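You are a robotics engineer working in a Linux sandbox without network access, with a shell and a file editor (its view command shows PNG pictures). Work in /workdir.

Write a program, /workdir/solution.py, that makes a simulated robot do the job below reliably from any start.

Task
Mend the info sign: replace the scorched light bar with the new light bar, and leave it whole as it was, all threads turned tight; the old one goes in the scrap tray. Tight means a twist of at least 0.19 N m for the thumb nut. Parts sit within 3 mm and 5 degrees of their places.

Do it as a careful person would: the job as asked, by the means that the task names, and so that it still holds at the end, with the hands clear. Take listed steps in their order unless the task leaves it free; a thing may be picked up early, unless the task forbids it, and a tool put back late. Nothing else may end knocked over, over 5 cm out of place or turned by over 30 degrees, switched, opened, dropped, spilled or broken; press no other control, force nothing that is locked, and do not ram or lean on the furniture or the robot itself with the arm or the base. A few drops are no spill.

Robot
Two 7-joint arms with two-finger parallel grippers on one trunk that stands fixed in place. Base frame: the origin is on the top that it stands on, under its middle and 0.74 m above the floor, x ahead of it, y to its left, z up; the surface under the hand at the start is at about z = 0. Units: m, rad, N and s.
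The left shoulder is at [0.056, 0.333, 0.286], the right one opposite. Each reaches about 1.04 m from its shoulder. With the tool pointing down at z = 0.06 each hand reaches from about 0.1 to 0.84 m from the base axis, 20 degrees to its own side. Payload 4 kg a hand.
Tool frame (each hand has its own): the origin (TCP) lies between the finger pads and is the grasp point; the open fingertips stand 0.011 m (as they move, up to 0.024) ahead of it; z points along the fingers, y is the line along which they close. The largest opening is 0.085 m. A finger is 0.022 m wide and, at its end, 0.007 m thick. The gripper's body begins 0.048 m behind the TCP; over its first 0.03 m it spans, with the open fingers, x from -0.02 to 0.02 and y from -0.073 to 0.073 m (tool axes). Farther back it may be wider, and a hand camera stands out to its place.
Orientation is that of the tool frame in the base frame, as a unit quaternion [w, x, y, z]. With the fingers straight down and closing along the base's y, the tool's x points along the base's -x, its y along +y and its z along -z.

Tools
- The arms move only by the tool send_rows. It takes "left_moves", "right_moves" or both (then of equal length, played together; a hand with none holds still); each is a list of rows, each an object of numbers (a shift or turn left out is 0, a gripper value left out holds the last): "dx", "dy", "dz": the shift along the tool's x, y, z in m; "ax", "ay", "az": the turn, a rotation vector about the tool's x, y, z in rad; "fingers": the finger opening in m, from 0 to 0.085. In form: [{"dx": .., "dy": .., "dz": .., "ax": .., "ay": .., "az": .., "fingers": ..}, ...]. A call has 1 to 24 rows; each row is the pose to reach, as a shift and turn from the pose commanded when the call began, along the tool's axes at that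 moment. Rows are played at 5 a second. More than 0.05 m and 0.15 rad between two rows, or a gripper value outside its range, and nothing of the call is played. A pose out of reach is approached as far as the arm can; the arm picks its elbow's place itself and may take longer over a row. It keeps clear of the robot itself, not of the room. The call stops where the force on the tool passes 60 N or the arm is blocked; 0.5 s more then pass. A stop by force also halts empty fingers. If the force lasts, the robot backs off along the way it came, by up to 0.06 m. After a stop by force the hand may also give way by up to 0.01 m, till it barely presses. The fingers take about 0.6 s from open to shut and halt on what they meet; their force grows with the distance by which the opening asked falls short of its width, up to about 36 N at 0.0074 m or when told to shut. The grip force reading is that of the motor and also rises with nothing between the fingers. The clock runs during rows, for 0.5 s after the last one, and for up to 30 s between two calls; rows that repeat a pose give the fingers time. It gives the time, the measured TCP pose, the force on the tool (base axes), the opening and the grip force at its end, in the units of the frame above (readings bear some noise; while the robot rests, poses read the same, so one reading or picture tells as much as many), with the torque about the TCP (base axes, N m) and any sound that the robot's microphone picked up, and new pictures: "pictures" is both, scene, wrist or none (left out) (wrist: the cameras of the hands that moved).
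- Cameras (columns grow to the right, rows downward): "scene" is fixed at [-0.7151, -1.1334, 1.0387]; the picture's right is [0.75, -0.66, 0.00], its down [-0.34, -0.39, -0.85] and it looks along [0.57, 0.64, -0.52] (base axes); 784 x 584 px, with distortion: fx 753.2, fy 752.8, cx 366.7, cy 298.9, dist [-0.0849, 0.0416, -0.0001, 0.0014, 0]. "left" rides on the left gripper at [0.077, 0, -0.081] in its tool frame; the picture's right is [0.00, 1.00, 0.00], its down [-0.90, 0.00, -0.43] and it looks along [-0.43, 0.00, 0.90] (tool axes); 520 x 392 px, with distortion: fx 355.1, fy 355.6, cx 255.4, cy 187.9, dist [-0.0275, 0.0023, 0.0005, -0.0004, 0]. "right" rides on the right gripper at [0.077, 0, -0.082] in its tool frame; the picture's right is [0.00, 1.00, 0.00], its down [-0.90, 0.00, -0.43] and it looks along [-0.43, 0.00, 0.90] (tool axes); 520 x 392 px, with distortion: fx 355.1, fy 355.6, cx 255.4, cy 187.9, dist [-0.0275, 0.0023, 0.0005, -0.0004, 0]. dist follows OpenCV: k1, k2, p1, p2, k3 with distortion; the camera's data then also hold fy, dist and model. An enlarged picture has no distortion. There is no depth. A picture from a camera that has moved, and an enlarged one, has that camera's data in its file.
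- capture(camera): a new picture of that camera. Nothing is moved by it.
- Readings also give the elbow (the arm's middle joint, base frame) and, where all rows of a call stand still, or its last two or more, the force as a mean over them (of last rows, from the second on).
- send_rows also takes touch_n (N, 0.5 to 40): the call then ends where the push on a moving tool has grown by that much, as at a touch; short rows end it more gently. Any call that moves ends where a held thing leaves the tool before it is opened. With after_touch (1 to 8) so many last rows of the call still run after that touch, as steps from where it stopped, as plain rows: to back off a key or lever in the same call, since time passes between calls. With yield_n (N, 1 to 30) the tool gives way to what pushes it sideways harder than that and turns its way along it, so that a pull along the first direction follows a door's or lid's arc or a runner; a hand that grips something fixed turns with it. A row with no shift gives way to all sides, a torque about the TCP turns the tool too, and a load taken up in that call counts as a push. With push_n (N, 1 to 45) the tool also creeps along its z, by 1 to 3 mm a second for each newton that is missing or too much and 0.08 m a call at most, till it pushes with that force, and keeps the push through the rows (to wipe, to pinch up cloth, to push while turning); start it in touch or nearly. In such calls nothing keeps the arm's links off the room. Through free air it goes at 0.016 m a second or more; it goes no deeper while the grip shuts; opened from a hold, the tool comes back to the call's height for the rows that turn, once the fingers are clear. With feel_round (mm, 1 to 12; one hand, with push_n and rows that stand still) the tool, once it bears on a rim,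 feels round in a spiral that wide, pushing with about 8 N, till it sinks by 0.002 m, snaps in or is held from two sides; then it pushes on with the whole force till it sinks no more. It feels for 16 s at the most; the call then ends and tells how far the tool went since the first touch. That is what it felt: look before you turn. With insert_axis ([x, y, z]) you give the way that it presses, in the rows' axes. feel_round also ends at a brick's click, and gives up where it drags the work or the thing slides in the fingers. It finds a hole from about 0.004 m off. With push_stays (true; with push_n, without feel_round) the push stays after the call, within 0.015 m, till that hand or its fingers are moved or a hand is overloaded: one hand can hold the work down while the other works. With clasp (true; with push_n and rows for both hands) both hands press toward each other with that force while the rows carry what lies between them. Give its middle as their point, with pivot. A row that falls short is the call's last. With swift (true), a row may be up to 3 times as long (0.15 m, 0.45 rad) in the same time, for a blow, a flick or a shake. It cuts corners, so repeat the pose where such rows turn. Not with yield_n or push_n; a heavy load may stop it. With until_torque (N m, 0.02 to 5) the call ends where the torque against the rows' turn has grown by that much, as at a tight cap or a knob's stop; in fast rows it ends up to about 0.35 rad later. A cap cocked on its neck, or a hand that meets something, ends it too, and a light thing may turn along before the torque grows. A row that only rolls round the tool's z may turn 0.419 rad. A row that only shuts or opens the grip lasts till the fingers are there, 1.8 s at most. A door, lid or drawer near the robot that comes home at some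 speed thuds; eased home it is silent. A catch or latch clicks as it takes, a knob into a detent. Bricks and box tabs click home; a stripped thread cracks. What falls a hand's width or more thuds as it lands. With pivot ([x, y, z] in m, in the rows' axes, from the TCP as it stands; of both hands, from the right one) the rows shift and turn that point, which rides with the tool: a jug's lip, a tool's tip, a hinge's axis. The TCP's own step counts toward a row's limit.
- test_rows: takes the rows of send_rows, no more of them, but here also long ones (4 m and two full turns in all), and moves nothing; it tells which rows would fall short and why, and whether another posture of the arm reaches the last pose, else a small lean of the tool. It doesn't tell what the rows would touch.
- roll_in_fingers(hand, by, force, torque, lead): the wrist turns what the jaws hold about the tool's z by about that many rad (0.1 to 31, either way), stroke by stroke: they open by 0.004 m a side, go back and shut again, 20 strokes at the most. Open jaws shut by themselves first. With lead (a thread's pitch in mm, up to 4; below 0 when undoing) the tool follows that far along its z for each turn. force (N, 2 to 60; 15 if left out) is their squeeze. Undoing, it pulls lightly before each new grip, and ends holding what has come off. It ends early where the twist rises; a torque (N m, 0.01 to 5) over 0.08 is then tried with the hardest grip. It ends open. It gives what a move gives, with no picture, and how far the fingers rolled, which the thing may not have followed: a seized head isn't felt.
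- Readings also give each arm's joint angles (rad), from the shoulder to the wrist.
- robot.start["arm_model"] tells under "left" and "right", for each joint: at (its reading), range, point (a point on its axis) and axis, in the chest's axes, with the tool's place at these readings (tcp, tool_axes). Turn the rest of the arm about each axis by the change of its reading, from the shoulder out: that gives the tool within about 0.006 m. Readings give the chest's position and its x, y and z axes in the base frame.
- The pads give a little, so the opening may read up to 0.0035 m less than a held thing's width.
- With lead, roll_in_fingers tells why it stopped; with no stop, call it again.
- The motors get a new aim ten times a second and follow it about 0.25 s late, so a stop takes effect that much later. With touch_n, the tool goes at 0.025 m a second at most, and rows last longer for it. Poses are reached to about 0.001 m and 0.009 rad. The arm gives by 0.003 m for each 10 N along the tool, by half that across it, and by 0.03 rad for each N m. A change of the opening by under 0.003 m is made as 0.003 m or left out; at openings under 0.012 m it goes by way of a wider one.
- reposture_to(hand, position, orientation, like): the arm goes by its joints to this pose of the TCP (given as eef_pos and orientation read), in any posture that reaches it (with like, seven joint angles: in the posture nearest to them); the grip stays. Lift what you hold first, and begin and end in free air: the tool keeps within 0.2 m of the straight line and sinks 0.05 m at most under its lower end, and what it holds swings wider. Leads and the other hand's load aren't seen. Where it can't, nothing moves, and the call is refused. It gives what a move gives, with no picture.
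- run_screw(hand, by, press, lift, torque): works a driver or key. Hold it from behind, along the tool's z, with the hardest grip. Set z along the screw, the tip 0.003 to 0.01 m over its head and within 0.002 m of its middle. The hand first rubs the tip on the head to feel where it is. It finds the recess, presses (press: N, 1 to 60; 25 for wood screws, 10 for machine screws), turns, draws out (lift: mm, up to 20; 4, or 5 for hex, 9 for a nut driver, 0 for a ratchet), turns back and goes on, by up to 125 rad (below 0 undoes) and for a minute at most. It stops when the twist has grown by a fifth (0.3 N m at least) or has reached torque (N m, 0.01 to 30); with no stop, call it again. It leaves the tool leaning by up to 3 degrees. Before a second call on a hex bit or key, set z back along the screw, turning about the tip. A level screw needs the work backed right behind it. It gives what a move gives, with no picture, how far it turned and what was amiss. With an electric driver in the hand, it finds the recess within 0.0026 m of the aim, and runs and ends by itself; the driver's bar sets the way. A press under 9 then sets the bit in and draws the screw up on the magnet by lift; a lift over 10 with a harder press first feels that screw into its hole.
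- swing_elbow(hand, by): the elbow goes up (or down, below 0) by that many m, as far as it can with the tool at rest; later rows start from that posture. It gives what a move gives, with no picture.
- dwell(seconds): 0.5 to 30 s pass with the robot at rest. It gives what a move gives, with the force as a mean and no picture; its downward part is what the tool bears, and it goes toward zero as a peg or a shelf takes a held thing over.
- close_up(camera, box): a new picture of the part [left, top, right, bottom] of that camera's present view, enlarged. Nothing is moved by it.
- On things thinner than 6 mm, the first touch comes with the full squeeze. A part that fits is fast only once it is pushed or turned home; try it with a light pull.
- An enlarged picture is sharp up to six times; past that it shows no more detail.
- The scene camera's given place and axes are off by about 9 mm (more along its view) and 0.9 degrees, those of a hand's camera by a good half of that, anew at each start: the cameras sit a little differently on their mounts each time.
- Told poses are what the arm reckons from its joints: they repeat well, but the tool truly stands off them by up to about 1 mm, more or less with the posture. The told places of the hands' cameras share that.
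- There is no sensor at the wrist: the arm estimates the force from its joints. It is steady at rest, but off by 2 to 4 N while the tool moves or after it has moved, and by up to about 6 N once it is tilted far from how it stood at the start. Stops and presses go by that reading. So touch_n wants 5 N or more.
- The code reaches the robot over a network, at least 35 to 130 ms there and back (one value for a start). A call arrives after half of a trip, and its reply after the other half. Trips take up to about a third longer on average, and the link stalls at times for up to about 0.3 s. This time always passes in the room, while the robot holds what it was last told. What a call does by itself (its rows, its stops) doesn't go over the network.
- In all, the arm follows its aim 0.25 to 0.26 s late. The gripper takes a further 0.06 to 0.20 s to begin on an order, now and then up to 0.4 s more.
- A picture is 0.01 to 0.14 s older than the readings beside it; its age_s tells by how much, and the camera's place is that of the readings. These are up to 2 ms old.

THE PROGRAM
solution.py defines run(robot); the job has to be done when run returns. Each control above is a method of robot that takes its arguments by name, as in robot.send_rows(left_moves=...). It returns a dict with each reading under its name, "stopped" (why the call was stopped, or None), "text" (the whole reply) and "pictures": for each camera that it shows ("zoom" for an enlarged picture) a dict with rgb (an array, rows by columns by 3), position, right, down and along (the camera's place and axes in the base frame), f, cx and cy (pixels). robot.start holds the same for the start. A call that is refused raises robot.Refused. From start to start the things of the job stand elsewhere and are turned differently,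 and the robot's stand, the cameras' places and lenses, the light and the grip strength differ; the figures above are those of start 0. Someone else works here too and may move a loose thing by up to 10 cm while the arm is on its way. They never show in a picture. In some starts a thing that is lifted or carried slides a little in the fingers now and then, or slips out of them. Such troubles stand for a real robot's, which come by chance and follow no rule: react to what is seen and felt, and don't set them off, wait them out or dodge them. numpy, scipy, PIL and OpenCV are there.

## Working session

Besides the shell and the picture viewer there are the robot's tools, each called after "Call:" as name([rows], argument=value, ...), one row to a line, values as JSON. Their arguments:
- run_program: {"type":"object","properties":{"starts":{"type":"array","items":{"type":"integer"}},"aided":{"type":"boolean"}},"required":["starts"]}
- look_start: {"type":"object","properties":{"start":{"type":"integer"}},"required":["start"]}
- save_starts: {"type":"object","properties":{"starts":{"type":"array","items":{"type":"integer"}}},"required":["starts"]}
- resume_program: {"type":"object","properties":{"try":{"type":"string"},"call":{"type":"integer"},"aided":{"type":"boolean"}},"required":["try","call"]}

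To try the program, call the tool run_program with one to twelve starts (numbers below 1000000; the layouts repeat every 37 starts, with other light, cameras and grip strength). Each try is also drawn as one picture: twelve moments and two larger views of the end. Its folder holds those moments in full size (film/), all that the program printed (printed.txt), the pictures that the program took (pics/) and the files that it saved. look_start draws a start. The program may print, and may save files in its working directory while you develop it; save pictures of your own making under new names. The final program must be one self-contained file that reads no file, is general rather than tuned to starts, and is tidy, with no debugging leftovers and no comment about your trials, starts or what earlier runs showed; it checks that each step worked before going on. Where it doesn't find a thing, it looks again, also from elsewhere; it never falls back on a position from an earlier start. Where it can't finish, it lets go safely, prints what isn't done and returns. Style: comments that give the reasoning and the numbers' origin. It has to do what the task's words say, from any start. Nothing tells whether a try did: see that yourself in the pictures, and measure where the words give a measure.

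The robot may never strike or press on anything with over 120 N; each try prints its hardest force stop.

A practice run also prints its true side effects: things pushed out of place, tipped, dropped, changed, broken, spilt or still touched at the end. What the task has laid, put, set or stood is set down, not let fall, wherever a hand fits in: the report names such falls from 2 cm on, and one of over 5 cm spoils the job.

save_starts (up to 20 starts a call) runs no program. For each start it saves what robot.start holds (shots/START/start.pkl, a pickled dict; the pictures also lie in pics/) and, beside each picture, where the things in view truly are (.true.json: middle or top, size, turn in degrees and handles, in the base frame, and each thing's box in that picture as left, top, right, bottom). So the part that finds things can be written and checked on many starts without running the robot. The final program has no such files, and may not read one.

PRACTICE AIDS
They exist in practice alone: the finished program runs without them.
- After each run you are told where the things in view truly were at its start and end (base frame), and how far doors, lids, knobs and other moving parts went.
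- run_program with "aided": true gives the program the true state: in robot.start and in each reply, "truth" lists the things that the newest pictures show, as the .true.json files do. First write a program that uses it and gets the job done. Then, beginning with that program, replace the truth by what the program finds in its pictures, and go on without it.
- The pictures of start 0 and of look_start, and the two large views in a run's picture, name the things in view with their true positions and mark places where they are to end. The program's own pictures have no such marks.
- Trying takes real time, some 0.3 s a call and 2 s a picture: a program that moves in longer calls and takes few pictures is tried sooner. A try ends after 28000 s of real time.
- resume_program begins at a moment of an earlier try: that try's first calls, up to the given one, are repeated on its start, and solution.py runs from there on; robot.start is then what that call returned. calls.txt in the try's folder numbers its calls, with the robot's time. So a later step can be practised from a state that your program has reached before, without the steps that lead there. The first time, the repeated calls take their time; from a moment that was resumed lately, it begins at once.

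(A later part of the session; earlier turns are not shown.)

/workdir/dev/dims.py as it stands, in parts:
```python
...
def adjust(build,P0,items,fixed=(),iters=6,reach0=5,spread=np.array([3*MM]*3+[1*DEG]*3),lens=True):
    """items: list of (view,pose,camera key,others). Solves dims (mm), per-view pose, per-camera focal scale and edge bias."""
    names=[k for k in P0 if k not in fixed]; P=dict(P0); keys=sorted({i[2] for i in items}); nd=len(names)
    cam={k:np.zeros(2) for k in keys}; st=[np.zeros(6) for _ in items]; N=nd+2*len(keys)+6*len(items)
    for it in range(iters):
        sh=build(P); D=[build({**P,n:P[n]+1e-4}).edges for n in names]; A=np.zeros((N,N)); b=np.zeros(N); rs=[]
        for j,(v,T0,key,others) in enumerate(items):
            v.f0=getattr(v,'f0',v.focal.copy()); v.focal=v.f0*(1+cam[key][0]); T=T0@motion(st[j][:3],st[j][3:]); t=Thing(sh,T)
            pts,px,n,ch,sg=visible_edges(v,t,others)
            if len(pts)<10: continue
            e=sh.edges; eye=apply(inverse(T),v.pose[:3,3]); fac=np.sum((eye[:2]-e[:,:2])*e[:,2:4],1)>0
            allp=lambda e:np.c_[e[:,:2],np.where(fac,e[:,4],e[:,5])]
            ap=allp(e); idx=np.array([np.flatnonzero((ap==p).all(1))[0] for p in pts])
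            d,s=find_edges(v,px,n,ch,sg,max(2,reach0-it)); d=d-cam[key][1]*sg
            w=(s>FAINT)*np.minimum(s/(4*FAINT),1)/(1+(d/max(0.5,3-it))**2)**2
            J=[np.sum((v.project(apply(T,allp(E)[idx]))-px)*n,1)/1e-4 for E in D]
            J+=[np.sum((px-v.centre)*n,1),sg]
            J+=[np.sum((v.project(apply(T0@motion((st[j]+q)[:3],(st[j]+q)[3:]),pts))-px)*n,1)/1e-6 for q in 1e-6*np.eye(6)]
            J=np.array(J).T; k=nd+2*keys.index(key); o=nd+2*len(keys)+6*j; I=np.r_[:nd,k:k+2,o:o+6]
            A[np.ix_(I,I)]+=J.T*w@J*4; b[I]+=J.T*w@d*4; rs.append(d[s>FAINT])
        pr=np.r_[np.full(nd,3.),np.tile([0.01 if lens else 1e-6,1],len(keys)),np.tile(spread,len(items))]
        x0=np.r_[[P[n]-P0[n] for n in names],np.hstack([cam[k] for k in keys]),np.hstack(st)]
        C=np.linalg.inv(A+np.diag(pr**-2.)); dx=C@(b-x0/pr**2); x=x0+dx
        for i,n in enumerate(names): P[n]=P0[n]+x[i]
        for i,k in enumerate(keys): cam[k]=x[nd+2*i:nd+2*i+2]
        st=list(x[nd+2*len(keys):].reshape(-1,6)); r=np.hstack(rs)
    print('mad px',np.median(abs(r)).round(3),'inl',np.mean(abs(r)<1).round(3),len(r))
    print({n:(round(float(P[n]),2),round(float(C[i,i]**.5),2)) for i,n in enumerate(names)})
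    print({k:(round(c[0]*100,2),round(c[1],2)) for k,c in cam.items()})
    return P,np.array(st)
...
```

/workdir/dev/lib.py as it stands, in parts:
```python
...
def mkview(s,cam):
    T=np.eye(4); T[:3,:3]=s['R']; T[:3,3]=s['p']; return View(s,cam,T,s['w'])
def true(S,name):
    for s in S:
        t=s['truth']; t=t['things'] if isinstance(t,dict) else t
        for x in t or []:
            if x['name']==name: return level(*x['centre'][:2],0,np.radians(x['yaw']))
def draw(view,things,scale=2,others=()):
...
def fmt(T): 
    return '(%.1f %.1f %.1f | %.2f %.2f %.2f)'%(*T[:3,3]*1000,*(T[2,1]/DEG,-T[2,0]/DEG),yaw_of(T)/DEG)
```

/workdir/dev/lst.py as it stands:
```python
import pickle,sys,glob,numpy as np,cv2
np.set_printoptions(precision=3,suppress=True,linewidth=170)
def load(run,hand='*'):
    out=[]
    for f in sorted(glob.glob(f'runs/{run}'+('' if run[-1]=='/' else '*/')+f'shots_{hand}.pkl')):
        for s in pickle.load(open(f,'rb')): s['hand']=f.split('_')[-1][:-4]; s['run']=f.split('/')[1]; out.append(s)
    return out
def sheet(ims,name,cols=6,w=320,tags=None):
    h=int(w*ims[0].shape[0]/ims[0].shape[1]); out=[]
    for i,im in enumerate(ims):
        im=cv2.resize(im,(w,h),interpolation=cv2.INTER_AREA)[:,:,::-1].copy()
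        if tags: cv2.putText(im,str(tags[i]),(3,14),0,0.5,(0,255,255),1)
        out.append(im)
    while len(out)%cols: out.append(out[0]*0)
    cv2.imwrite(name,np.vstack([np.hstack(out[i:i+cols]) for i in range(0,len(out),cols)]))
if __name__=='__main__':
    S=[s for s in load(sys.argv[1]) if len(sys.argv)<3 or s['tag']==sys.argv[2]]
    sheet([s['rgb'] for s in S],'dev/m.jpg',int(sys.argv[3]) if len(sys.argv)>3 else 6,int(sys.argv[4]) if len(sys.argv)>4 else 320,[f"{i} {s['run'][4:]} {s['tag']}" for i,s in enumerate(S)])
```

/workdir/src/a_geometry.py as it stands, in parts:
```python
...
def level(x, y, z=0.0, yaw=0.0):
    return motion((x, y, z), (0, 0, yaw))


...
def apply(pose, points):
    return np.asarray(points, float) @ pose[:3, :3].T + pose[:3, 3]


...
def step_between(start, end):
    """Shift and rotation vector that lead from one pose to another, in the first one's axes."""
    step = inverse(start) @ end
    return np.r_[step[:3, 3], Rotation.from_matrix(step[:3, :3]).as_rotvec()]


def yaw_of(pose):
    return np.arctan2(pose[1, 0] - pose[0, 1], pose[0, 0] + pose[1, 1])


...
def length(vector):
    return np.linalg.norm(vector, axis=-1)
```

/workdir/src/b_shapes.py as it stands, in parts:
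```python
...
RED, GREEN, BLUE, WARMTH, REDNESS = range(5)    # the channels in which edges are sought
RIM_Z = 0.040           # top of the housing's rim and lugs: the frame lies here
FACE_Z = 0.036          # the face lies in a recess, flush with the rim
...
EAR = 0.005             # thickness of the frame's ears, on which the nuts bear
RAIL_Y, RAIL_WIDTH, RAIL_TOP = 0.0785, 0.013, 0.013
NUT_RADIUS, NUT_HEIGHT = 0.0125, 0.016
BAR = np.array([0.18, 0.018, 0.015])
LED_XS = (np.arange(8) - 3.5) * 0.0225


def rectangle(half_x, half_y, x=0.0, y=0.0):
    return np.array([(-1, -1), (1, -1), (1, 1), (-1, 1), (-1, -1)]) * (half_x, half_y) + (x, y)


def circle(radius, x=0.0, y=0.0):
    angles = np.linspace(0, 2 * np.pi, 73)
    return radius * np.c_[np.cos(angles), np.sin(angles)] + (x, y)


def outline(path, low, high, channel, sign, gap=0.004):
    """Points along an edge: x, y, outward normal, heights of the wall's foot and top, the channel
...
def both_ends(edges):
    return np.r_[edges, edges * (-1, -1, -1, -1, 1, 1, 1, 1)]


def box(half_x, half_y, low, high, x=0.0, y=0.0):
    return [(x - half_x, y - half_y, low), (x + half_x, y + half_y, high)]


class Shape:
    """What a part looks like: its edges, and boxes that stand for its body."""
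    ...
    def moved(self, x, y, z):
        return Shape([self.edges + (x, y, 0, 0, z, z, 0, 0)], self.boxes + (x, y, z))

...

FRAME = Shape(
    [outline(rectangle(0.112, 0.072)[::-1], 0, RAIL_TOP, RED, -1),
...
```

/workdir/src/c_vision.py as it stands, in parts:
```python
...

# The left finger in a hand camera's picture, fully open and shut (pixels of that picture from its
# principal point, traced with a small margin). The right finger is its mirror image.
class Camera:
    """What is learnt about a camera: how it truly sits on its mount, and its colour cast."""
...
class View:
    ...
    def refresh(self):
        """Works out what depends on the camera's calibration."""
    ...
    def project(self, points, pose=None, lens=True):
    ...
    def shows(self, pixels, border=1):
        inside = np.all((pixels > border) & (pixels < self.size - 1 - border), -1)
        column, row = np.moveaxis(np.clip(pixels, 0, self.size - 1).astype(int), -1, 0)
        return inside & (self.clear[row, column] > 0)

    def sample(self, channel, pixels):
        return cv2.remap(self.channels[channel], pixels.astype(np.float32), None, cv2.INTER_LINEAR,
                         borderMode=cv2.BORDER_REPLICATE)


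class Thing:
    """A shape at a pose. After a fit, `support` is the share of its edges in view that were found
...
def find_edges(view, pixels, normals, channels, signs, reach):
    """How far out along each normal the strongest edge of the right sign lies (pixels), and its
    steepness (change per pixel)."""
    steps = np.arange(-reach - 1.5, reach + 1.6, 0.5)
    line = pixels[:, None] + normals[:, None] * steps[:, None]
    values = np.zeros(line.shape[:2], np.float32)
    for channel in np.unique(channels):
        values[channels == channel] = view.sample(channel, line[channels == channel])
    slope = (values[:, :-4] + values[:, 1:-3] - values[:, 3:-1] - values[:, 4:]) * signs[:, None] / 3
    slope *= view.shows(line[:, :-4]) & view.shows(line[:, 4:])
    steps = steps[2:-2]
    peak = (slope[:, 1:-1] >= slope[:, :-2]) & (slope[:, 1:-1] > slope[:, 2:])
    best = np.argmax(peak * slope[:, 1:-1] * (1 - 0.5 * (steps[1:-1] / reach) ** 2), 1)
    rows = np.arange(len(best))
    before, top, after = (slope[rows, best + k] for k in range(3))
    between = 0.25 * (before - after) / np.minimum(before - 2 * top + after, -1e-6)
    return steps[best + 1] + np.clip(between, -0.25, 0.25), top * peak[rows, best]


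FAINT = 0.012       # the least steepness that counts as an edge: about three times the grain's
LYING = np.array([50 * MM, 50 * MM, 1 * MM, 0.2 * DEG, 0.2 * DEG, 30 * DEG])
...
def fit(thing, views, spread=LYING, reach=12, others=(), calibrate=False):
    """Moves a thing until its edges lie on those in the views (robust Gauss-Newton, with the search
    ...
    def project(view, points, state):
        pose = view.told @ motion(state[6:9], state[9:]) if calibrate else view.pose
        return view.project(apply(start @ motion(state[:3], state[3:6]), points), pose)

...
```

```bash
cd /workdir && python3 - <<'EOF'
import re
s=open('src/b_shapes.py').read()
i=s.index('FRAME = Shape(')
s=s[:i]+'''# The frame's corners are bevelled, which shortens its walls by about 0.4 mm at either end.
FRAME = Shape(
    [outline(rectangle(0.1119, 0.0719)[::-1], 0.0005, 0.0127, RED, -1),
     both_ends(outline([(0.125, 0.022), (0.125, 0.085), (-0.125, 0.085), (-0.125, 0.022)],
                       0.0005, 0.0127, RED, -1)),
     both_ends(outline([(0.130, -0.018), (0.160, -0.018), (0.160, 0.018), (0.130, 0.018)],
                       0.0005, 0.0048, RED, -1))],
    [box(0.125, 0.0065, 0, RAIL_TOP, y=y) for y in (-RAIL_Y, RAIL_Y)]
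    + [box(0.0065, 0.085, 0, RAIL_TOP, x=x) for x in (-0.1185, 0.1185)]
    + [box(0.0175, 0.018, 0, EAR, x=x) for x in (-0.1425, 0.1425)])
FACE = Shape(
    [outline(circle(0.064), 0.004, 0.004, RED, -1),
     outline(rectangle(0.0108, 0.0298, y=-0.015), 0.004, 0.0215, RED, 1),
     outline(circle(0.0119, y=0.036), 0.004, 0.0215, RED, 1)],
    [box(0.1215, 0.0815, 0, 0.004), box(0.011, 0.030, 0.004, 0.0215, y=-0.015),
     box(0.009, 0.009, 0.004, 0.0215, y=0.036)])
NUT = Shape([outline(circle(NUT_RADIUS), 0, NUT_HEIGHT, WARMTH, 1, gap=0.0015)],
            [box(0.009, 0.009, 0, NUT_HEIGHT)])
SIGN = FRAME.moved(0, 0, RIM_Z) + FACE.moved(0, 0, FACE_Z)
'''
open('src/b_shapes.py','w').write(s)
s=open('src/c_vision.py').read()
s=s.replace('''    return steps[best + 1] + np.clip(between, -0.25, 0.25), top * peak[rows, best]''','''    bloom = 0.17 * signs * (channels <= BLUE)    # blur moves an edge towards its dark side
    return steps[best + 1] + np.clip(between, -0.25, 0.25) - bloom, top * peak[rows, best]''')
open('src/c_vision.py','w').write(s)
EOF
sed -i 's/d=d-cam\[key\]\[1\]\*sg/d=d-cam[key][1]*sg/' dev/dims.py
cat > dev/t1.py <<'EOF'
from lib import *
FLAT=np.array([50*MM,50*MM,1e-5,1e-5,1e-5,.5])
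for st in (0,5,10,11,15,20):
    for hand in ('left','right'):
        A=load(f'023_start{st}/',hand); S=[s for s in A if s['tag']=='cal']; cam=Camera(); V=[mkview(s,cam) for s in S]
        t=Thing(SIGN,true(S,'sign frame')); t0=time.time()
        fit(t,V[:3],reach=20,calibrate=True); fit(t,V,reach=12,calibrate=True)
        print(st,hand,fmt(t.pose),round(t.support,2),t.seen,(step_between(np.eye(4),cam.mount)/([MM]*3+[DEG]*3)).round(2))
        D=[]
        for v in V+[mkview(s,cam) for s in A if s['tag']=='survey']:
            u=fit(Thing(SIGN,t.pose),[v],FLAT,6)
            if u.seen>200: D.append(step_between(t.pose,u.pose)[[0,1,5]]/[MM,MM,DEG])
        print('      ',' '.join('%.1f,%.1f,%.2f'%tuple(d) for d in D))
EOF
python3 dev/t1.py
```

```text
0 left (323.6 188.3 -0.3 | -0.03 0.05 -33.13) 0.98 2712 [ 1.45  2.35 -1.9  -0.34  0.07 -0.01]
       -0.4,0.0,0.05 -0.3,0.1,-0.02 -0.2,0.1,-0.00 0.2,0.0,-0.02 0.2,-0.1,-0.00 -0.0,-0.0,0.01 -1.7,-0.3,0.01 -1.6,-0.4,-0.03 -1.6,-0.7,-0.05
0 right (325.3 188.1 0.0 | 0.06 -0.03 -32.09) 0.98 2773 [ 1.19 -2.71 -1.7  -0.05 -0.18 -0.22]
       0.1,0.0,-0.01 0.0,0.1,0.02 0.2,0.0,0.00 -0.1,-0.1,-0.02 0.1,-0.0,0.02 -0.1,0.0,-0.01 -2.1,-1.4,-0.01 -2.1,-1.2,0.12
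5 left (305.7 220.6 -0.5 | -0.12 -0.01 -35.13) 0.97 2716 [-2.03  2.26 -4.17  0.09 -0.07 -0.09]
       -0.1,-0.1,0.00 -0.4,-0.1,0.00 -0.1,-0.2,0.01 0.1,0.1,-0.01 0.1,-0.0,-0.02 -0.0,0.1,0.01 -1.7,-0.0,-0.00 -2.1,0.7,0.00 -1.8,0.3,0.01 -1.6,0.4,0.00
5 right (305.0 221.8 0.1 | 0.06 0.06 -34.41) 0.98 2683 [ 3.42  1.65  1.05 -0.61  0.03 -0.11]
       -0.1,-0.1,-0.01 -0.4,-0.2,0.05 -0.3,-0.1,0.02 0.4,0.1,-0.04 0.1,0.1,0.01 0.1,0.0,-0.04
10 left (288.8 -101.8 -0.3 | 0.01 0.06 -51.85) 0.97 2702 [-3.49  1.23 -3.67 -0.12  0.05  0.09]
       -0.1,0.4,0.07 0.0,0.5,0.05 -0.1,0.2,0.02 -0.0,-0.0,0.00 0.1,-0.1,0.02 -0.0,-0.3,0.03 -2.9,-0.4,0.07 -3.1,-0.8,-0.02
10 right (288.7 -101.6 -0.3 | 0.04 0.06 -50.96) 0.96 2743 [-1.63 -1.07 -5.17  0.1  -0.01 -0.02]
       0.1,0.1,0.00 0.1,0.2,-0.01 0.2,0.1,0.00 -0.0,0.0,0.01 -0.1,-0.1,-0.00 0.0,-0.1,0.01 -0.3,-1.8,-0.01 -0.0,-1.6,-0.08 -0.0,-1.6,-0.07
11 left (472.9 -123.9 0.6 | 0.02 -0.04 70.16) 0.98 2687 [-2.45 -1.78  3.85 -0.    0.52  0.48]
       0.4,0.0,0.02 0.0,-0.0,0.02 0.2,-0.2,0.04 -0.1,-0.0,-0.00 -0.1,0.1,-0.00 0.0,-0.0,-0.02 -1.3,2.1,0.05 -1.4,2.2,-0.01
11 right (473.8 -123.9 -0.5 | -0.08 -0.03 70.64) 0.97 2752 [ 4.96 -2.33 -8.69 -0.25  0.25 -0.08]
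       0.1,-0.1,-0.00 0.0,0.0,0.02 0.3,0.0,-0.00 -0.1,0.0,-0.00 -0.0,-0.0,-0.00 -0.0,0.0,-0.01 0.5,-0.1,0.02 -0.1,0.2,0.04 0.0,-0.1,0.02
15 left (258.1 -49.6 1.3 | 0.05 0.07 -120.96) 0.98 2538 [-8.22  2.27 15.31  0.12 -0.47  0.29]
       -0.0,0.0,-0.01 -0.0,0.2,-0.00 -0.1,0.1,0.02 0.1,-0.0,0.02 0.0,-0.1,-0.02 -0.0,-0.0,0.00 -0.6,-0.6,0.01 -1.1,-0.8,-0.07
15 right (257.7 -49.5 0.1 | 0.02 0.07 -120.49) 0.98 2649 [-1.93  3.56  2.85  0.1   0.07 -0.03]
       -0.1,-0.0,0.01 -0.1,-0.1,0.01 -0.1,-0.0,0.04 0.0,0.0,0.01 0.0,-0.0,-0.01 0.1,0.0,-0.03 0.8,-0.8,0.03 0.9,-0.7,-0.02 1.1,-0.3,-0.06
20 left (363.2 184.5 -0.4 | -0.01 0.04 -146.21) 0.98 2755 [-2.27  1.38 -6.48 -0.21  0.32  0.22]
       -0.3,-0.1,-0.01 -0.1,-0.1,0.05 -0.2,0.1,0.02 -0.0,0.0,-0.00 0.1,0.1,-0.00 0.1,-0.0,-0.02 -0.3,-0.3,0.07 -0.5,-0.0,0.06 -1.0,-0.2,-0.00 -0.7,-0.8,0.02
20 right (362.5 185.5 -0.7 | -0.04 0.03 -146.47) 0.98 2833 [ 4.41 -0.02 -8.88  0.14  0.12 -0.08]
       0.0,-0.0,0.05 0.1,-0.1,0.03 -0.1,-0.2,0.01 0.0,0.1,-0.04 -0.1,0.0,0.00 0.0,0.0,-0.01 -2.7,1.5,0.05
```

```bash
cd /workdir && cat > dev/dims2.py <<'EOF'
from dims import *
A=load('005'); cam=Camera(); V=[mkview(s,cam) for s in A]; t=Thing(SIGN,true(A,'sign frame')); fit(t,V[:5],reach=20,calibrate=True); fit(t,V[:5]+V[9:10],reach=12,calibrate=True)
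print(fmt(t.pose),t.support,step_between(np.eye(4),cam.mount))
B=load('012'); C=load('014'); D=load('011')
def housing(p,slots=(0,2),empty=False,rim=True):
    p={k:v*MM for k,v in p.items()}; g=lambda *a:[p[k] for k in a]
    ox,oy,lx,ly,lz,pitch,la,lb,bz,sy,cx,cy,cw,c0,cz=g('ox','oy','lx','ly','lz','pitch','la','lb','bz','sy','cx','cy','cw','c0','cz')
    E=[both_ends(outline([(ox,0.022),(ox,oy),(-ox,oy),(-ox,0.022)],np.nan,0.04,WARMTH,-1)),
       both_ends(outline([(0.130,-ly),(lx,-ly),(lx,ly),(0.130,ly)],np.nan,lz,WARMTH,-1))]
    Bx=[box(0.003,0.085,0,0.04,x=x) for x in (-.122,.122)]+[box(0.125,0.003,0,0.04,y=y) for y in (-.082,.082)]+[box(.0175,.0175,0,.039,x=x) for x in (-.1425,.1425)]
    for k in slots:
        for i in range(8):
            x,y=(i-3.5)*pitch,(k-1)*sy
            for a,b in (((la,-.001),(la,.001)),((.001,lb),(-.001,lb)),((-la,.001),(-la,-.001)),((-.001,-lb),(.001,-lb))): E.append(outline(np.array([a,b])+(x,y),bz,bz,BLUE,-1,gap=0.001))
        Bx.append(box(.09,.009,.005,.019,y=(k-1)*sy))
    if empty:
        E.append(both_ends(outline([(c0,-cy-cw),(cx+cw,-cy-cw),(cx+cw,cy+cw),(c0,cy+cw),(c0,cy),(cx,cy),(cx,-cy),(c0,-cy),(c0,-cy-cw)],0.005,cz,RED,-1,gap=0.002)))
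        for s in (1,-1): Bx+=[box(.011,.002,.005,.012,x=s*.083,y=y) for y in (-.0116,.0116)]+[box(.002,.013,.005,.012,x=s*.0926)]
    return Shape(E,Bx)
if __name__=='__main__':
    P0=dict(ox=125,oy=85,lx=160,ly=18,lz=40,pitch=22.5,la=3.6,lb=3.6,bz=20,sy=46,cx=90.6,cy=9.6,cw=4,c0=72,cz=13)
    items=[]; ims=[]
    for s in B[11:]+C[:9]:
        v=mkview(s,cam); u=fit(Thing(housing(P0),t.pose),[v],np.array([3*MM,3*MM,1*MM,.2*DEG,.2*DEG,.5*DEG]),12 if s['tag']!='z' else 30); print(s['tag'],fmt(u.pose),round(u.support,2),u.seen); items.append((v,u.pose,'a',[]))
    P,_=adjust(housing,P0,items[:12],fixed=['cx','cy','cw','c0','cz'],lens=False,spread=np.array([3*MM]*2+[.5*MM,.2*DEG,.2*DEG,.5*DEG]))
    P,_=adjust(lambda p:housing(p,empty=True),P,items[12:],fixed=['ox','oy','lx','ly','lz','pitch','la','lb','bz','sy'],lens=False,reach0=8,iters=9,spread=np.array([3*MM]*2+[.5*MM,.2*DEG,.2*DEG,.5*DEG]))
    for i in (0,5,7,12,15,17):
        v,T,_,_=items[i]; ims.append(draw(v,[fit(Thing(housing(P,empty=i>11),T),[v])]))
    sheet(ims,'dev/m.jpg',3,640)
EOF
python3 dev/dims2.py
```

```text
(338.0 112.9 0.2 | 0.03 -0.11 -96.40) 0.9609142100033123 [ 0.    -0.     0.    -0.003 -0.007  0.004]
open (336.6 113.7 0.5 | -0.03 -0.06 -96.34) 0.86 284
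z (336.1 113.1 0.5 | 0.03 -0.09 -96.40) 0.84 72
z (336.3 114.3 0.1 | 0.05 -0.10 -96.55) 0.8 75
z (336.4 113.1 0.6 | 0.02 -0.09 -96.32) 0.79 61
z (336.1 114.1 -0.6 | 0.04 -0.02 -96.31) 0.7 61/workdir/src/c_vision.py:69: RuntimeWarning: invalid value encountered in cast
  column, row = np.moveaxis(np.clip(pixels, 0, self.size - 1).astype(int), -1, 0)
Traceback (most recent call last):
  File "/workdir/dev/dims2.py", line 24, in <module>
    v=mkview(s,cam); u=fit(Thing(housing(P0),t.pose),[v],np.array([3*MM,3*MM,1*MM,.2*DEG,.2*DEG,.5*DEG]),12 if s['tag']!='z' else 30); print(s['tag'],fmt(u.pose),round(u.support,2),u.seen); items.append((v,u.pose,'a',[]))
                       ~~~^^^^^^^^^^^^^^^^^^^^^^^^^^^^^^^^^^^^^^^^^^^^^^^^^^^^^^^^^^^^^^^^^^^^^^^^^^^^^^^^^^^^^^^^^^^^^^^^^^^^^^^^^^^
  File "/workdir/src/c_vision.py", line 159, in fit
    points, pixels, normals, channels, signs = visible_edges(view, thing, others)
                                               ~~~~~~~~~~~~~^^^^^^^^^^^^^^^^^^^^^
  File "/workdir/src/c_vision.py", line 106, in visible_edges
    keep = view.shows(pixels, 3) & np.isfinite(points[:, 2])
           ~~~~~~~~~~^^^^^^^^^^^
  File "/workdir/src/c_vision.py", line 70, in shows
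    return inside & (self.clear[row, column] > 0)
                     ~~~~~~~~~~^^^^^^^^^^^^^
IndexError: index -9223372036854775808 is out of bounds for axis 0 with size 392
```

View /workdir/dev/m.jpg

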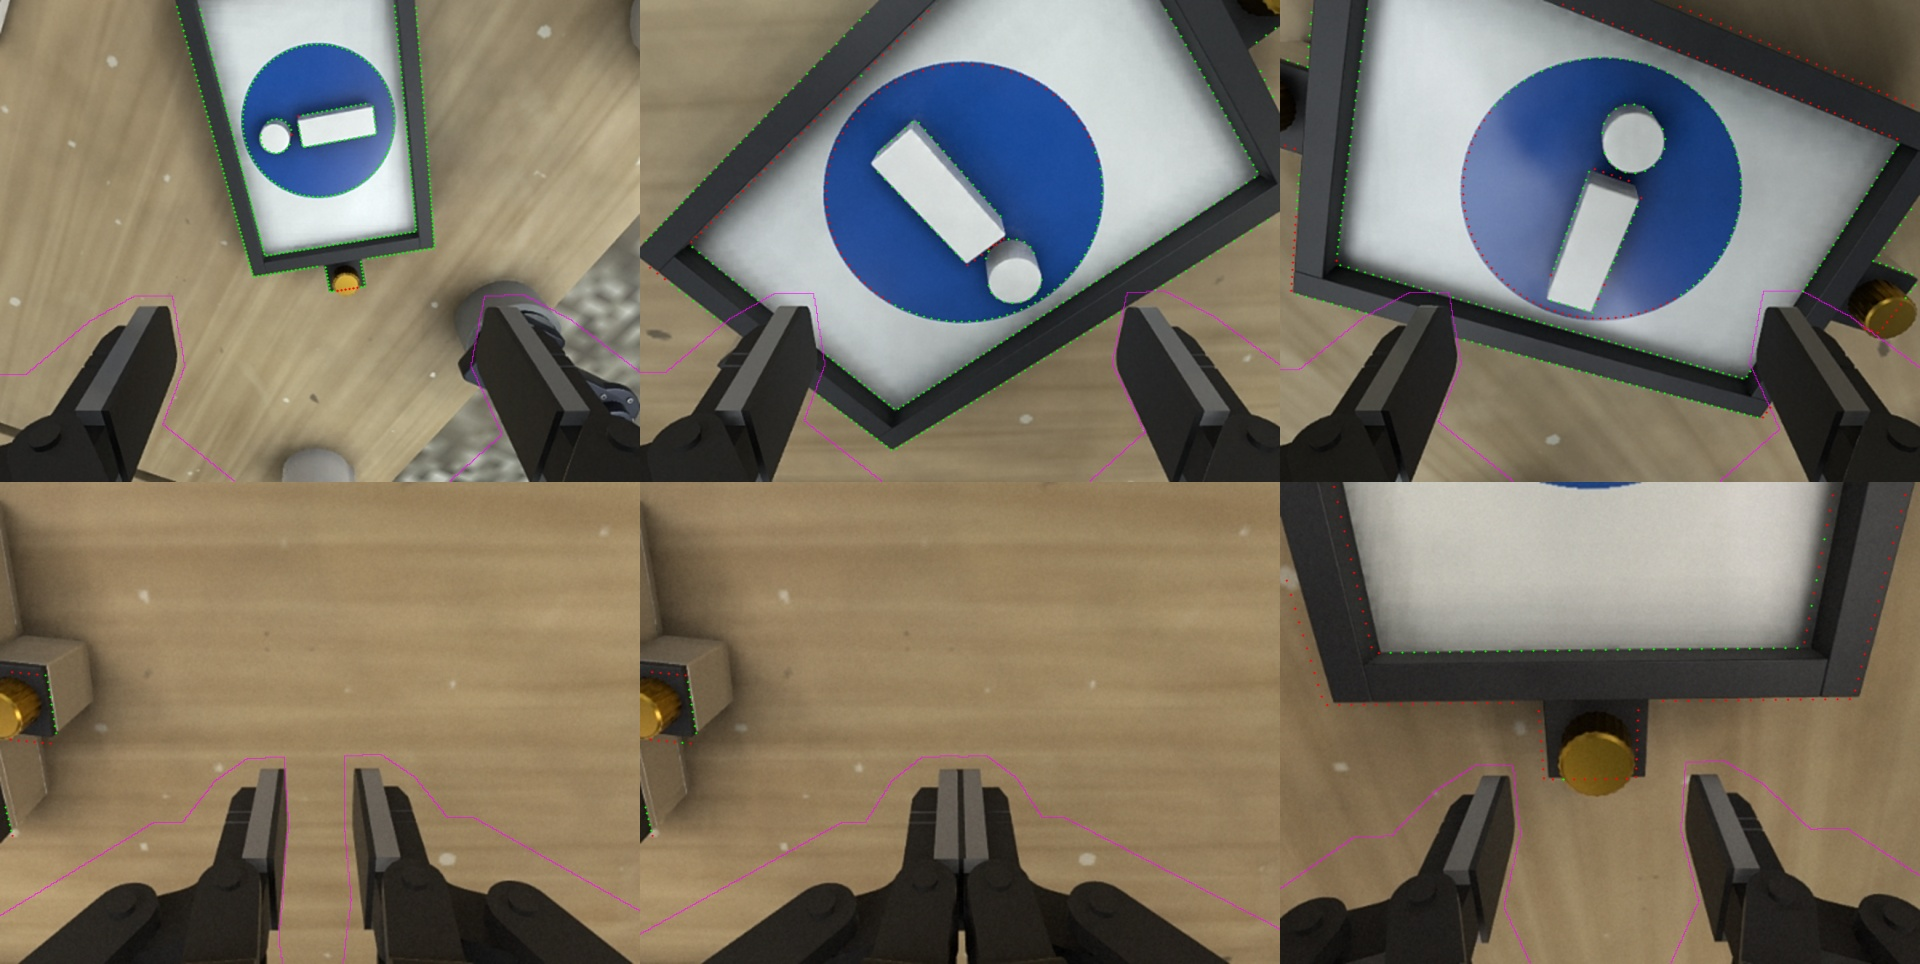

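```bash
cd /workdir && sed -i 's/np.nan,0.04/0.04,0.04/; s/np.nan,lz/lz,lz/' dev/dims2.py && sed -i 's/ \& np.isfinite(points\[:, 2\])//' src/c_vision.py && python3 dev/dims2.py
```

```text
(338.0 112.9 0.2 | 0.03 -0.11 -96.40) 0.9609142100033123 [ 0.    -0.     0.    -0.003 -0.007  0.004]
open (336.6 113.7 0.5 | -0.03 -0.06 -96.34) 0.86 284
z (336.1 113.1 0.5 | 0.03 -0.09 -96.40) 0.84 72
z (336.3 114.3 0.1 | 0.05 -0.10 -96.55) 0.8 75
z (336.4 113.1 0.6 | 0.02 -0.09 -96.32) 0.79 61
z (336.1 114.1 -0.6 | 0.04 -0.02 -96.31) 0.7 61
open2 (337.0 113.6 0.9 | -0.22 0.03 -96.38) 0.87 294
open3 (336.9 113.1 0.6 | 0.13 -0.03 -96.57) 0.93 326
open4 (336.6 113.3 0.5 | 0.17 0.16 -96.49) 0.93 301
z (336.2 113.2 0.7 | 0.06 -0.01 -96.43) 0.73 69
open5 (336.5 114.1 1.0 | -0.06 0.01 -96.51) 0.91 320
open6 (337.0 113.8 0.1 | -0.19 0.01 -96.56) 0.94 303
z (337.2 113.5 0.7 | -0.05 -0.20 -96.38) 0.7 64
empty (336.5 113.2 0.4 | 0.18 0.04 -96.43) 0.88 258
z (340.1 112.6 0.2 | 0.03 -0.11 -96.37) 1.0 4
z (336.2 112.4 -0.3 | 0.03 -0.12 -96.39) 0.88 14
cr (336.6 113.2 -0.2 | 0.03 -0.03 -96.38) 0.83 119
z (338.0 112.9 0.2 | 0.03 -0.11 -96.40) 0.0 0
cr (336.4 112.9 -0.2 | 0.09 0.06 -96.50) 0.88 158
z (338.0 112.9 0.2 | 0.03 -0.11 -96.40) 0.0 0
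corner (336.8 113.0 -0.2 | 0.04 -0.16 -96.45) 0.84 63
z (336.7 112.8 0.2 | 0.03 -0.11 -96.38) 1.0 10
mad px 0.105 inl 0.993 2557
{'ox': (124.72, 0.08), 'oy': (84.91, 0.06), 'lx': (159.22, 0.11), 'ly': (17.84, 0.03), 'lz': (39.52, 0.09), 'pitch': (21.94, 0.02), 'la': (3.54, 0.02), 'lb': (3.68, 0.02), 'bz': (20.25, 0.05), 'sy': (45.87, 0.04)}
{'a': (np.float64(-0.0), np.float64(-0.15))}
mad px 0.137 inl 0.969 1255
{'cx': (90.45, 0.04), 'cy': (9.57, 0.02), 'cw': (2.93, 0.03), 'c0': (69.99, 0.06), 'cz': (12.44, 0.05)}
{'a': (np.float64(0.0), np.float64(-0.15))}
```

View /workdir/dev/m.jpg

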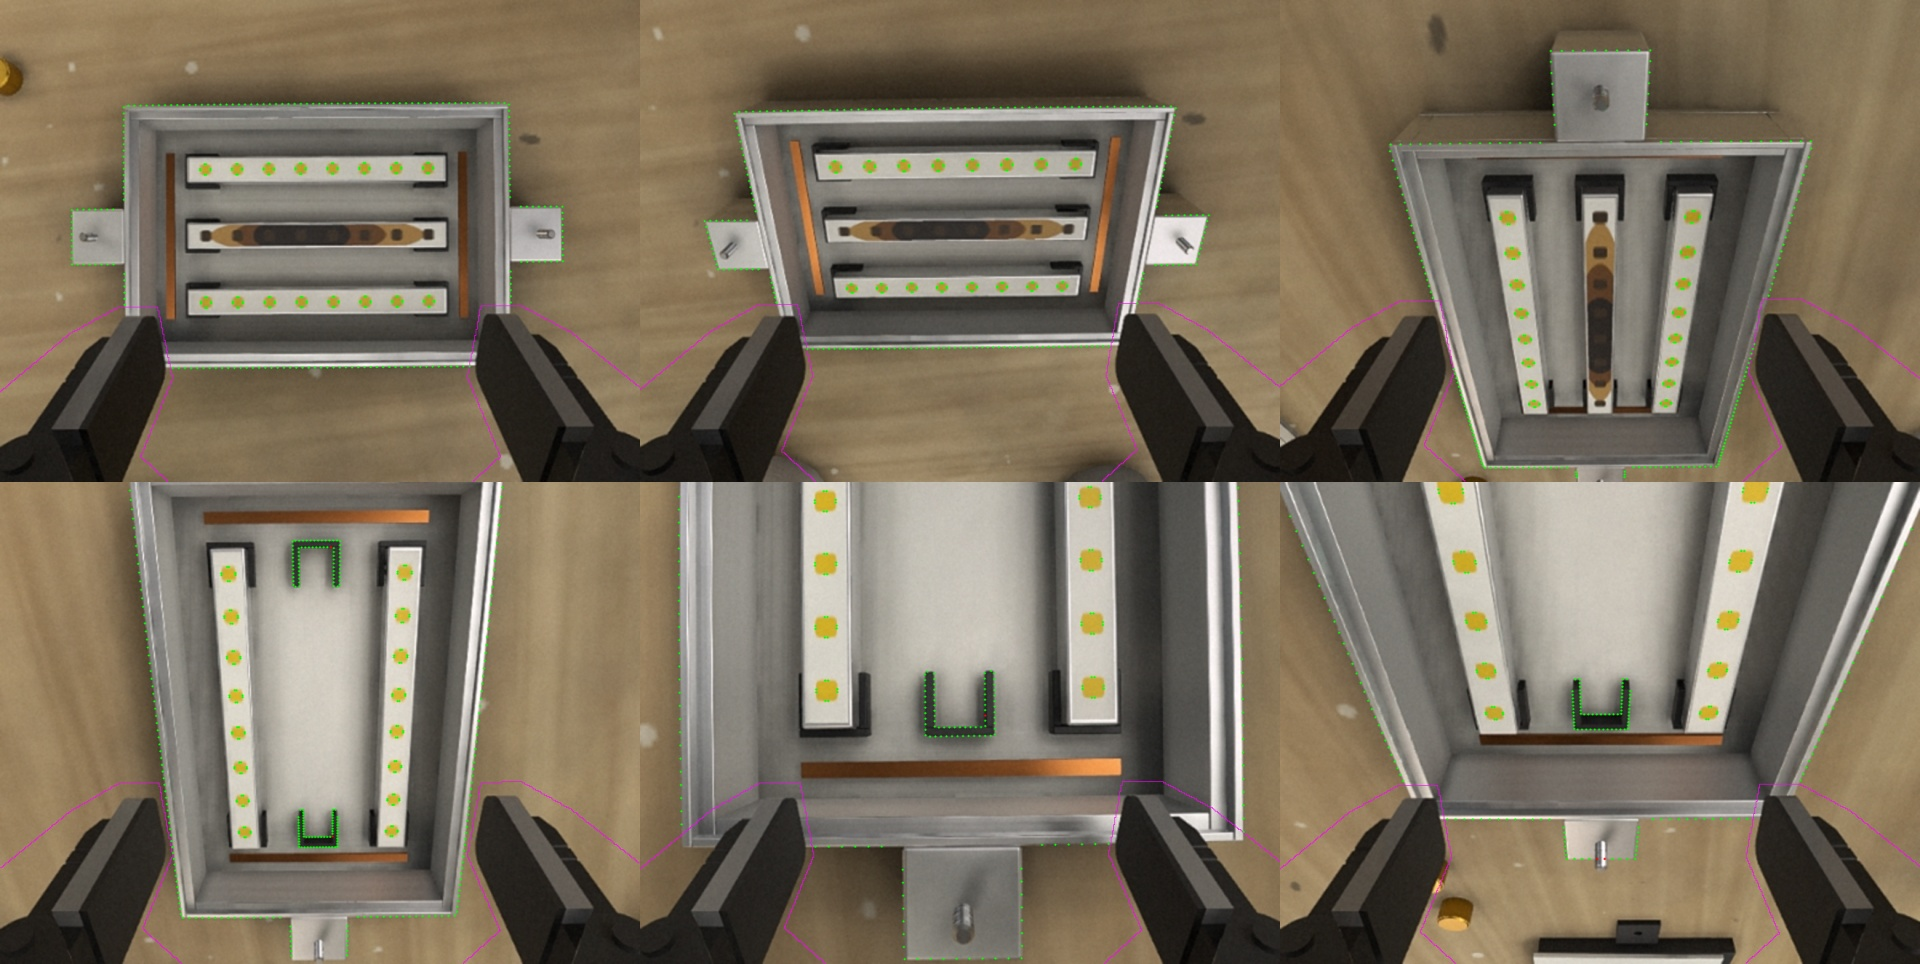

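```bash
cd /workdir && python3 - <<'EOF'
s=open('src/b_shapes.py').read()
s=s.replace("LED_XS = (np.arange(8) - 3.5) * 0.0225","LED_XS = (np.arange(8) - 3.5) * 0.022\nTRAY_FLOOR = 0.004\nSHEET_WIDTH, SHEET_TOP, SHEET_LEAN, SHEET_FOOT = 0.42, 0.265, 0.135, 0.195")
s=s.replace("SIGN = FRAME.moved(0, 0, RIM_Z) + FACE.moved(0, 0, FACE_Z)\n",'''SIGN = FRAME.moved(0, 0, RIM_Z) + FACE.moved(0, 0, FACE_Z)
# The housing's bright walls mirror the bench, so its outline is always that of its top.
HOUSING = Shape(
    [both_ends(outline([(0.125, 0.022), (0.125, 0.085), (-0.125, 0.085), (-0.125, 0.022)],
                       RIM_Z, RIM_Z, WARMTH, -1)),
     both_ends(outline([(0.130, -0.018), (0.1596, -0.018), (0.1596, 0.018), (0.130, 0.018)],
                       0.0396, 0.0396, WARMTH, -1))],
    [box(0.003, 0.085, 0, RIM_Z, x=x) for x in (-0.122, 0.122)]
    + [box(0.125, 0.003, 0, RIM_Z, y=y) for y in (-0.082, 0.082)]
    + [box(0.017, 0.018, 0, 0.0396, x=x) for x in (-0.1425, 0.1425)])
CRADLES = Shape(
    [both_ends(outline([(0.070, -0.0126), (0.0936, -0.0126), (0.0936, 0.0126), (0.070, 0.0126),
                        (0.070, 0.0096), (0.0906, 0.0096), (0.0906, -0.0096), (0.070, -0.0096),
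                        (0.070, -0.0126)], 0, 0.0075, RED, -1, gap=0.002))],
    [box(0.011, 0.0015, 0, 0.007, x=x, y=y) for x in (-0.082, 0.082) for y in (-0.0111, 0.0111)]
    + [box(0.0015, 0.0126, 0, 0.007, x=x) for x in (-0.0921, 0.0921)])
LEDS = Shape([outline(rectangle(0.0036, 0.0037, x=x), BAR[2], BAR[2], BLUE, -1, gap=0.0036)
              for x in LED_XS], [box(*BAR[:2] / 2, 0, BAR[2])])
BAR_BODY = Shape([outline(rectangle(*BAR[:2] / 2), 0, BAR[2], WARMTH, -1)], LEDS.boxes)
NEW_BAR = BAR_BODY + LEDS
TRAY = Shape([outline(rectangle(0.12, 0.055), 0, 0.028, REDNESS, 1, gap=0.006)],
             [box(0.12, 0.055, 0, TRAY_FLOOR)])
# The leaflet is an A3 sheet that leans back towards +y; its origin is the middle of its foot.
LEAFLET = Shape(
    [outline([(-SHEET_WIDTH / 2, 0), (SHEET_WIDTH / 2, 0)], 0, 0, BLUE, 1, gap=0.01),
     outline([(SHEET_WIDTH / 2, SHEET_LEAN), (-SHEET_WIDTH / 2, SHEET_LEAN)], SHEET_TOP, SHEET_TOP,
             BLUE, 1, gap=0.01)]
    + [outline([(side * SHEET_WIDTH / 2, share * SHEET_LEAN + side * y) for y in (-MM, MM)],
               share * SHEET_TOP, share * SHEET_TOP, BLUE, 1)
       for side in (-1, 1) for share in np.linspace(0.02, 0.98, 25)], [])
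''')
open('src/b_shapes.py','w').write(s)
s=open('src/c_vision.py').read()
s=s.replace('''# The left finger in a hand camera's picture, fully open and shut (pixels of that picture from its
# principal point, traced with a small margin). The right finger is its mirror image.
''','')
s+='''

class Plan:
    """A map of part of the bench seen from straight above; rows run along y, columns along x."""

    def __init__(self, low, high, cell):
        self.low, self.cell = np.array(low, float), cell
        self.xy = np.stack(np.meshgrid(*[np.arange(a, b, cell) for a, b in zip(low, high)]), -1)

    def pixels(self, view, height):
        return view.project(np.dstack([self.xy, np.full(self.xy.shape[:2], height)]))

    def at(self, layer, points):
        """A layer's values under some points; nothing is known beyond the map."""
        cells = np.round((np.asarray(points)[..., :2] - self.low) / self.cell).astype(int)
        within = np.clip(cells, 0, np.array(layer.shape[::-1]) - 1)
        return layer[within[..., 1], within[..., 0]] * np.all(cells == within, -1)

    def slopes(self, views, channel, height):
        """The direction of edges at that height, averaged over the views: what lies at another
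        height shifts from view to view and fades."""
        total, count = 0, 0
        for view in views:
            pixels = self.pixels(view, height)
            shown = cv2.erode(view.shows(pixels).astype(np.uint8), np.ones((5, 5)))[..., None]
            picture = cv2.GaussianBlur(view.sample(channel, pixels), (0, 0), 1.0)
            slope = np.dstack(np.gradient(picture)[::-1])
            total = total + shown * slope / (length(slope)[..., None] + 1.5 * FAINT)
            count = count + shown
        return cv2.GaussianBlur((total / np.maximum(count, 1)).astype(np.float32), (0, 0), 0.8)


def search(shape, views, plan, height=0.0, turn=2 * np.pi, most=4):
    """The level poses on a plan at which a shape's outline best agrees with the edges in the views,
    best first. `turn` is the angle after which the shape looks the same again."""
    edges = shape.edges
    layers = np.c_[edges[:, 6], np.round(edges[:, 5] / 0.03)]
    groups = [edges[np.all(layers == layer, 1)] for layer in np.unique(layers, axis=0)]
    fields = [plan.slopes(views, int(group[0, 6]), height + group[:, 4:6].mean()) for group in groups]
    half = int(length(edges[:, :2]).max() / plan.cell) + 2
    fields = [np.pad(field, ((half, half), (half, half), (0, 0))) for field in fields]
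    yaws = np.linspace(0, turn, int(turn * half / 2.5) + 1, endpoint=False)
    best, best_yaw = np.full(plan.xy.shape[:2], -1.0), np.zeros(plan.xy.shape[:2])
    for yaw in yaws:
        rotation, score = level(0, 0, 0, yaw)[:2, :2].T, 0
        for group, field in zip(groups, fields):
            columns, rows = np.round(group[:, :2] @ rotation / plan.cell).astype(int).T + half
            pattern = np.zeros((2 * half + 1, 2 * half + 1, 2), np.float32)
            np.add.at(pattern, (rows, columns), -group[:, 7:] * group[:, 2:4] @ rotation / len(edges))
            score = score + cv2.matchTemplate(field, pattern, cv2.TM_CCORR)
        best_yaw[score > best] = yaw
        best = np.maximum(best, score)
    poses = []
    for _ in range(most):
        peak = np.unravel_index(np.argmax(best), best.shape)
        poses.append(level(*plan.xy[peak], height, best_yaw[peak]))
        best[length(plan.xy - plan.xy[peak]) < 0.02] = -1
    return poses


def balance_colours(camera, views):
    """Most of what a hand sees is the wooden bench; the colour cast is undone by giving that wood
    the colour it has in neutral light."""
    colours = np.vstack([view.rgb[view.clear > 0][::7] for view in views])
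    warm = colours[colours[:, 0] > 1.2 * colours[:, 2]]
    camera.gain = (np.array([0.60, 0.51, 0.37]) / np.median(warm, 0)).astype(np.float32)
    for view in views:
        view.refresh()


def bare_bench(views, plan):
    """Where most of the views that show a spot show wood."""
    votes = np.zeros(plan.xy.shape[:2])
    for view in views:
        pixels = plan.pixels(view, 0.0)
        red, warmth, redness = (view.sample(channel, pixels) for channel in (RED, WARMTH, REDNESS))
        grain = np.sqrt(np.maximum(cv2.blur(red * red, (5, 5)) - cv2.blur(red, (5, 5)) ** 2, 0)) / (red + 0.05)
        wood = (abs(warmth - 0.23) < 0.1) & (abs(redness - 0.078) < 0.035) & (red > 0.25) & (grain < 0.1)
        votes += view.shows(pixels) * np.where(wood, 1.01, -1)
    return votes > 0
'''
open('src/c_vision.py','w').write(s)
EOF
cat > dev/t2.py <<'EOF'
from lib import *
ims=[]
for st in (0,5,10,11,15,20):
    V=[]; A=load(f'023_start{st}/')
    for hand in ('left','right'):
        cam=Camera(); W=[mkview(s,cam) for s in A if s['tag']=='survey' and s['hand']==hand]; balance_colours(cam,W); V+=W
    plan=Plan((-0.1,-0.85),(1.0,0.85),0.005); found=[]
    for name,shape,turn,sp in (('sign frame',SIGN,2*np.pi,LYING),('new light bar',BAR_BODY,np.pi,LYING),('scrap tray',TRAY,np.pi,LYING),('repair leaflet',LEAFLET,2*np.pi,LYING)):
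        t0=time.time(); P=search(shape,V,plan if shape is not LEAFLET else Plan((-0.1,-0.85),(1.0,0.85),0.01),turn=turn); t1=time.time()
        T=true(A,name); out=[]
        for p in P:
            best=max((fit(Thing(NEW_BAR if shape is BAR_BODY else shape,p),[v],sp,8) for v in V),key=lambda t:t.seen*t.support**2); out.append(best)
        print(st,name[:6],'%.0f %.0f %.0f'%(*T[:2,3]*1000,yaw_of(T)/DEG),round(t1-t0,1),' | '.join('%.0f %.0f %.0f s%.2f n%d'%(*t.pose[:2,3]*1000,yaw_of(t.pose)/DEG,t.support,t.seen) for t in out))
        found.append(out[0])
    free=bare_bench(V,plan); acc=0;cnt=0
    for v in V:
        px=plan.pixels(v,0); m=v.shows(px)[...,None]; acc=acc+m*np.dstack([v.sample(c,px) for c in range(3)]); cnt=cnt+m
    im=(np.clip(acc/np.maximum(cnt,1),0,1)*255).astype(np.uint8); im2=im.copy(); im2[free]=(im2[free]*0.5+[0,120,0])
    for t in found:
        for p in apply(t.pose,np.c_[t.shape.edges[:,:2],t.shape.edges[:,5]]): 
            c=np.round((p[:2]-plan.low)/plan.cell).astype(int); im2[np.clip(c[1],0,339),np.clip(c[0],0,219)]=(255,255,0)
    ims+=[np.ascontiguousarray(np.transpose(i,(1,0,2))[::-1,::-1]) for i in (im,im2)]
sheet(ims,'dev/m.jpg',4,480)
EOF
python3 dev/t2.py
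```

```text
0 sign f 325 187 -32 1.5 317 190 -33 s0.98 n510 | 338 210 -45 s0.21 n120 | 256 231 -33 s0.45 n176 | 319 164 134 s0.23 n63
0 new li 279 -77 -74 0.4 276 -76 107 s0.96 n157 | 891 618 35 s0.34 n55 | 271 -60 106 s0.98 n123 | 874 606 35 s0.28 n46Traceback (most recent call last):
  File "/workdir/dev/t2.py", line 13, in <module>
    print(st,name[:6],'%.0f %.0f %.0f'%(*T[:2,3]*1000,yaw_of(T)/DEG),round(t1-t0,1),' | '.join('%.0f %.0f %.0f s%.2f n%d'%(*t.pose[:2,3]*1000,yaw_of(t.pose)/DEG,t.support,t.seen) for t in out))
                                         ~^^^^^^
TypeError: 'NoneType' object is not subscriptable
```

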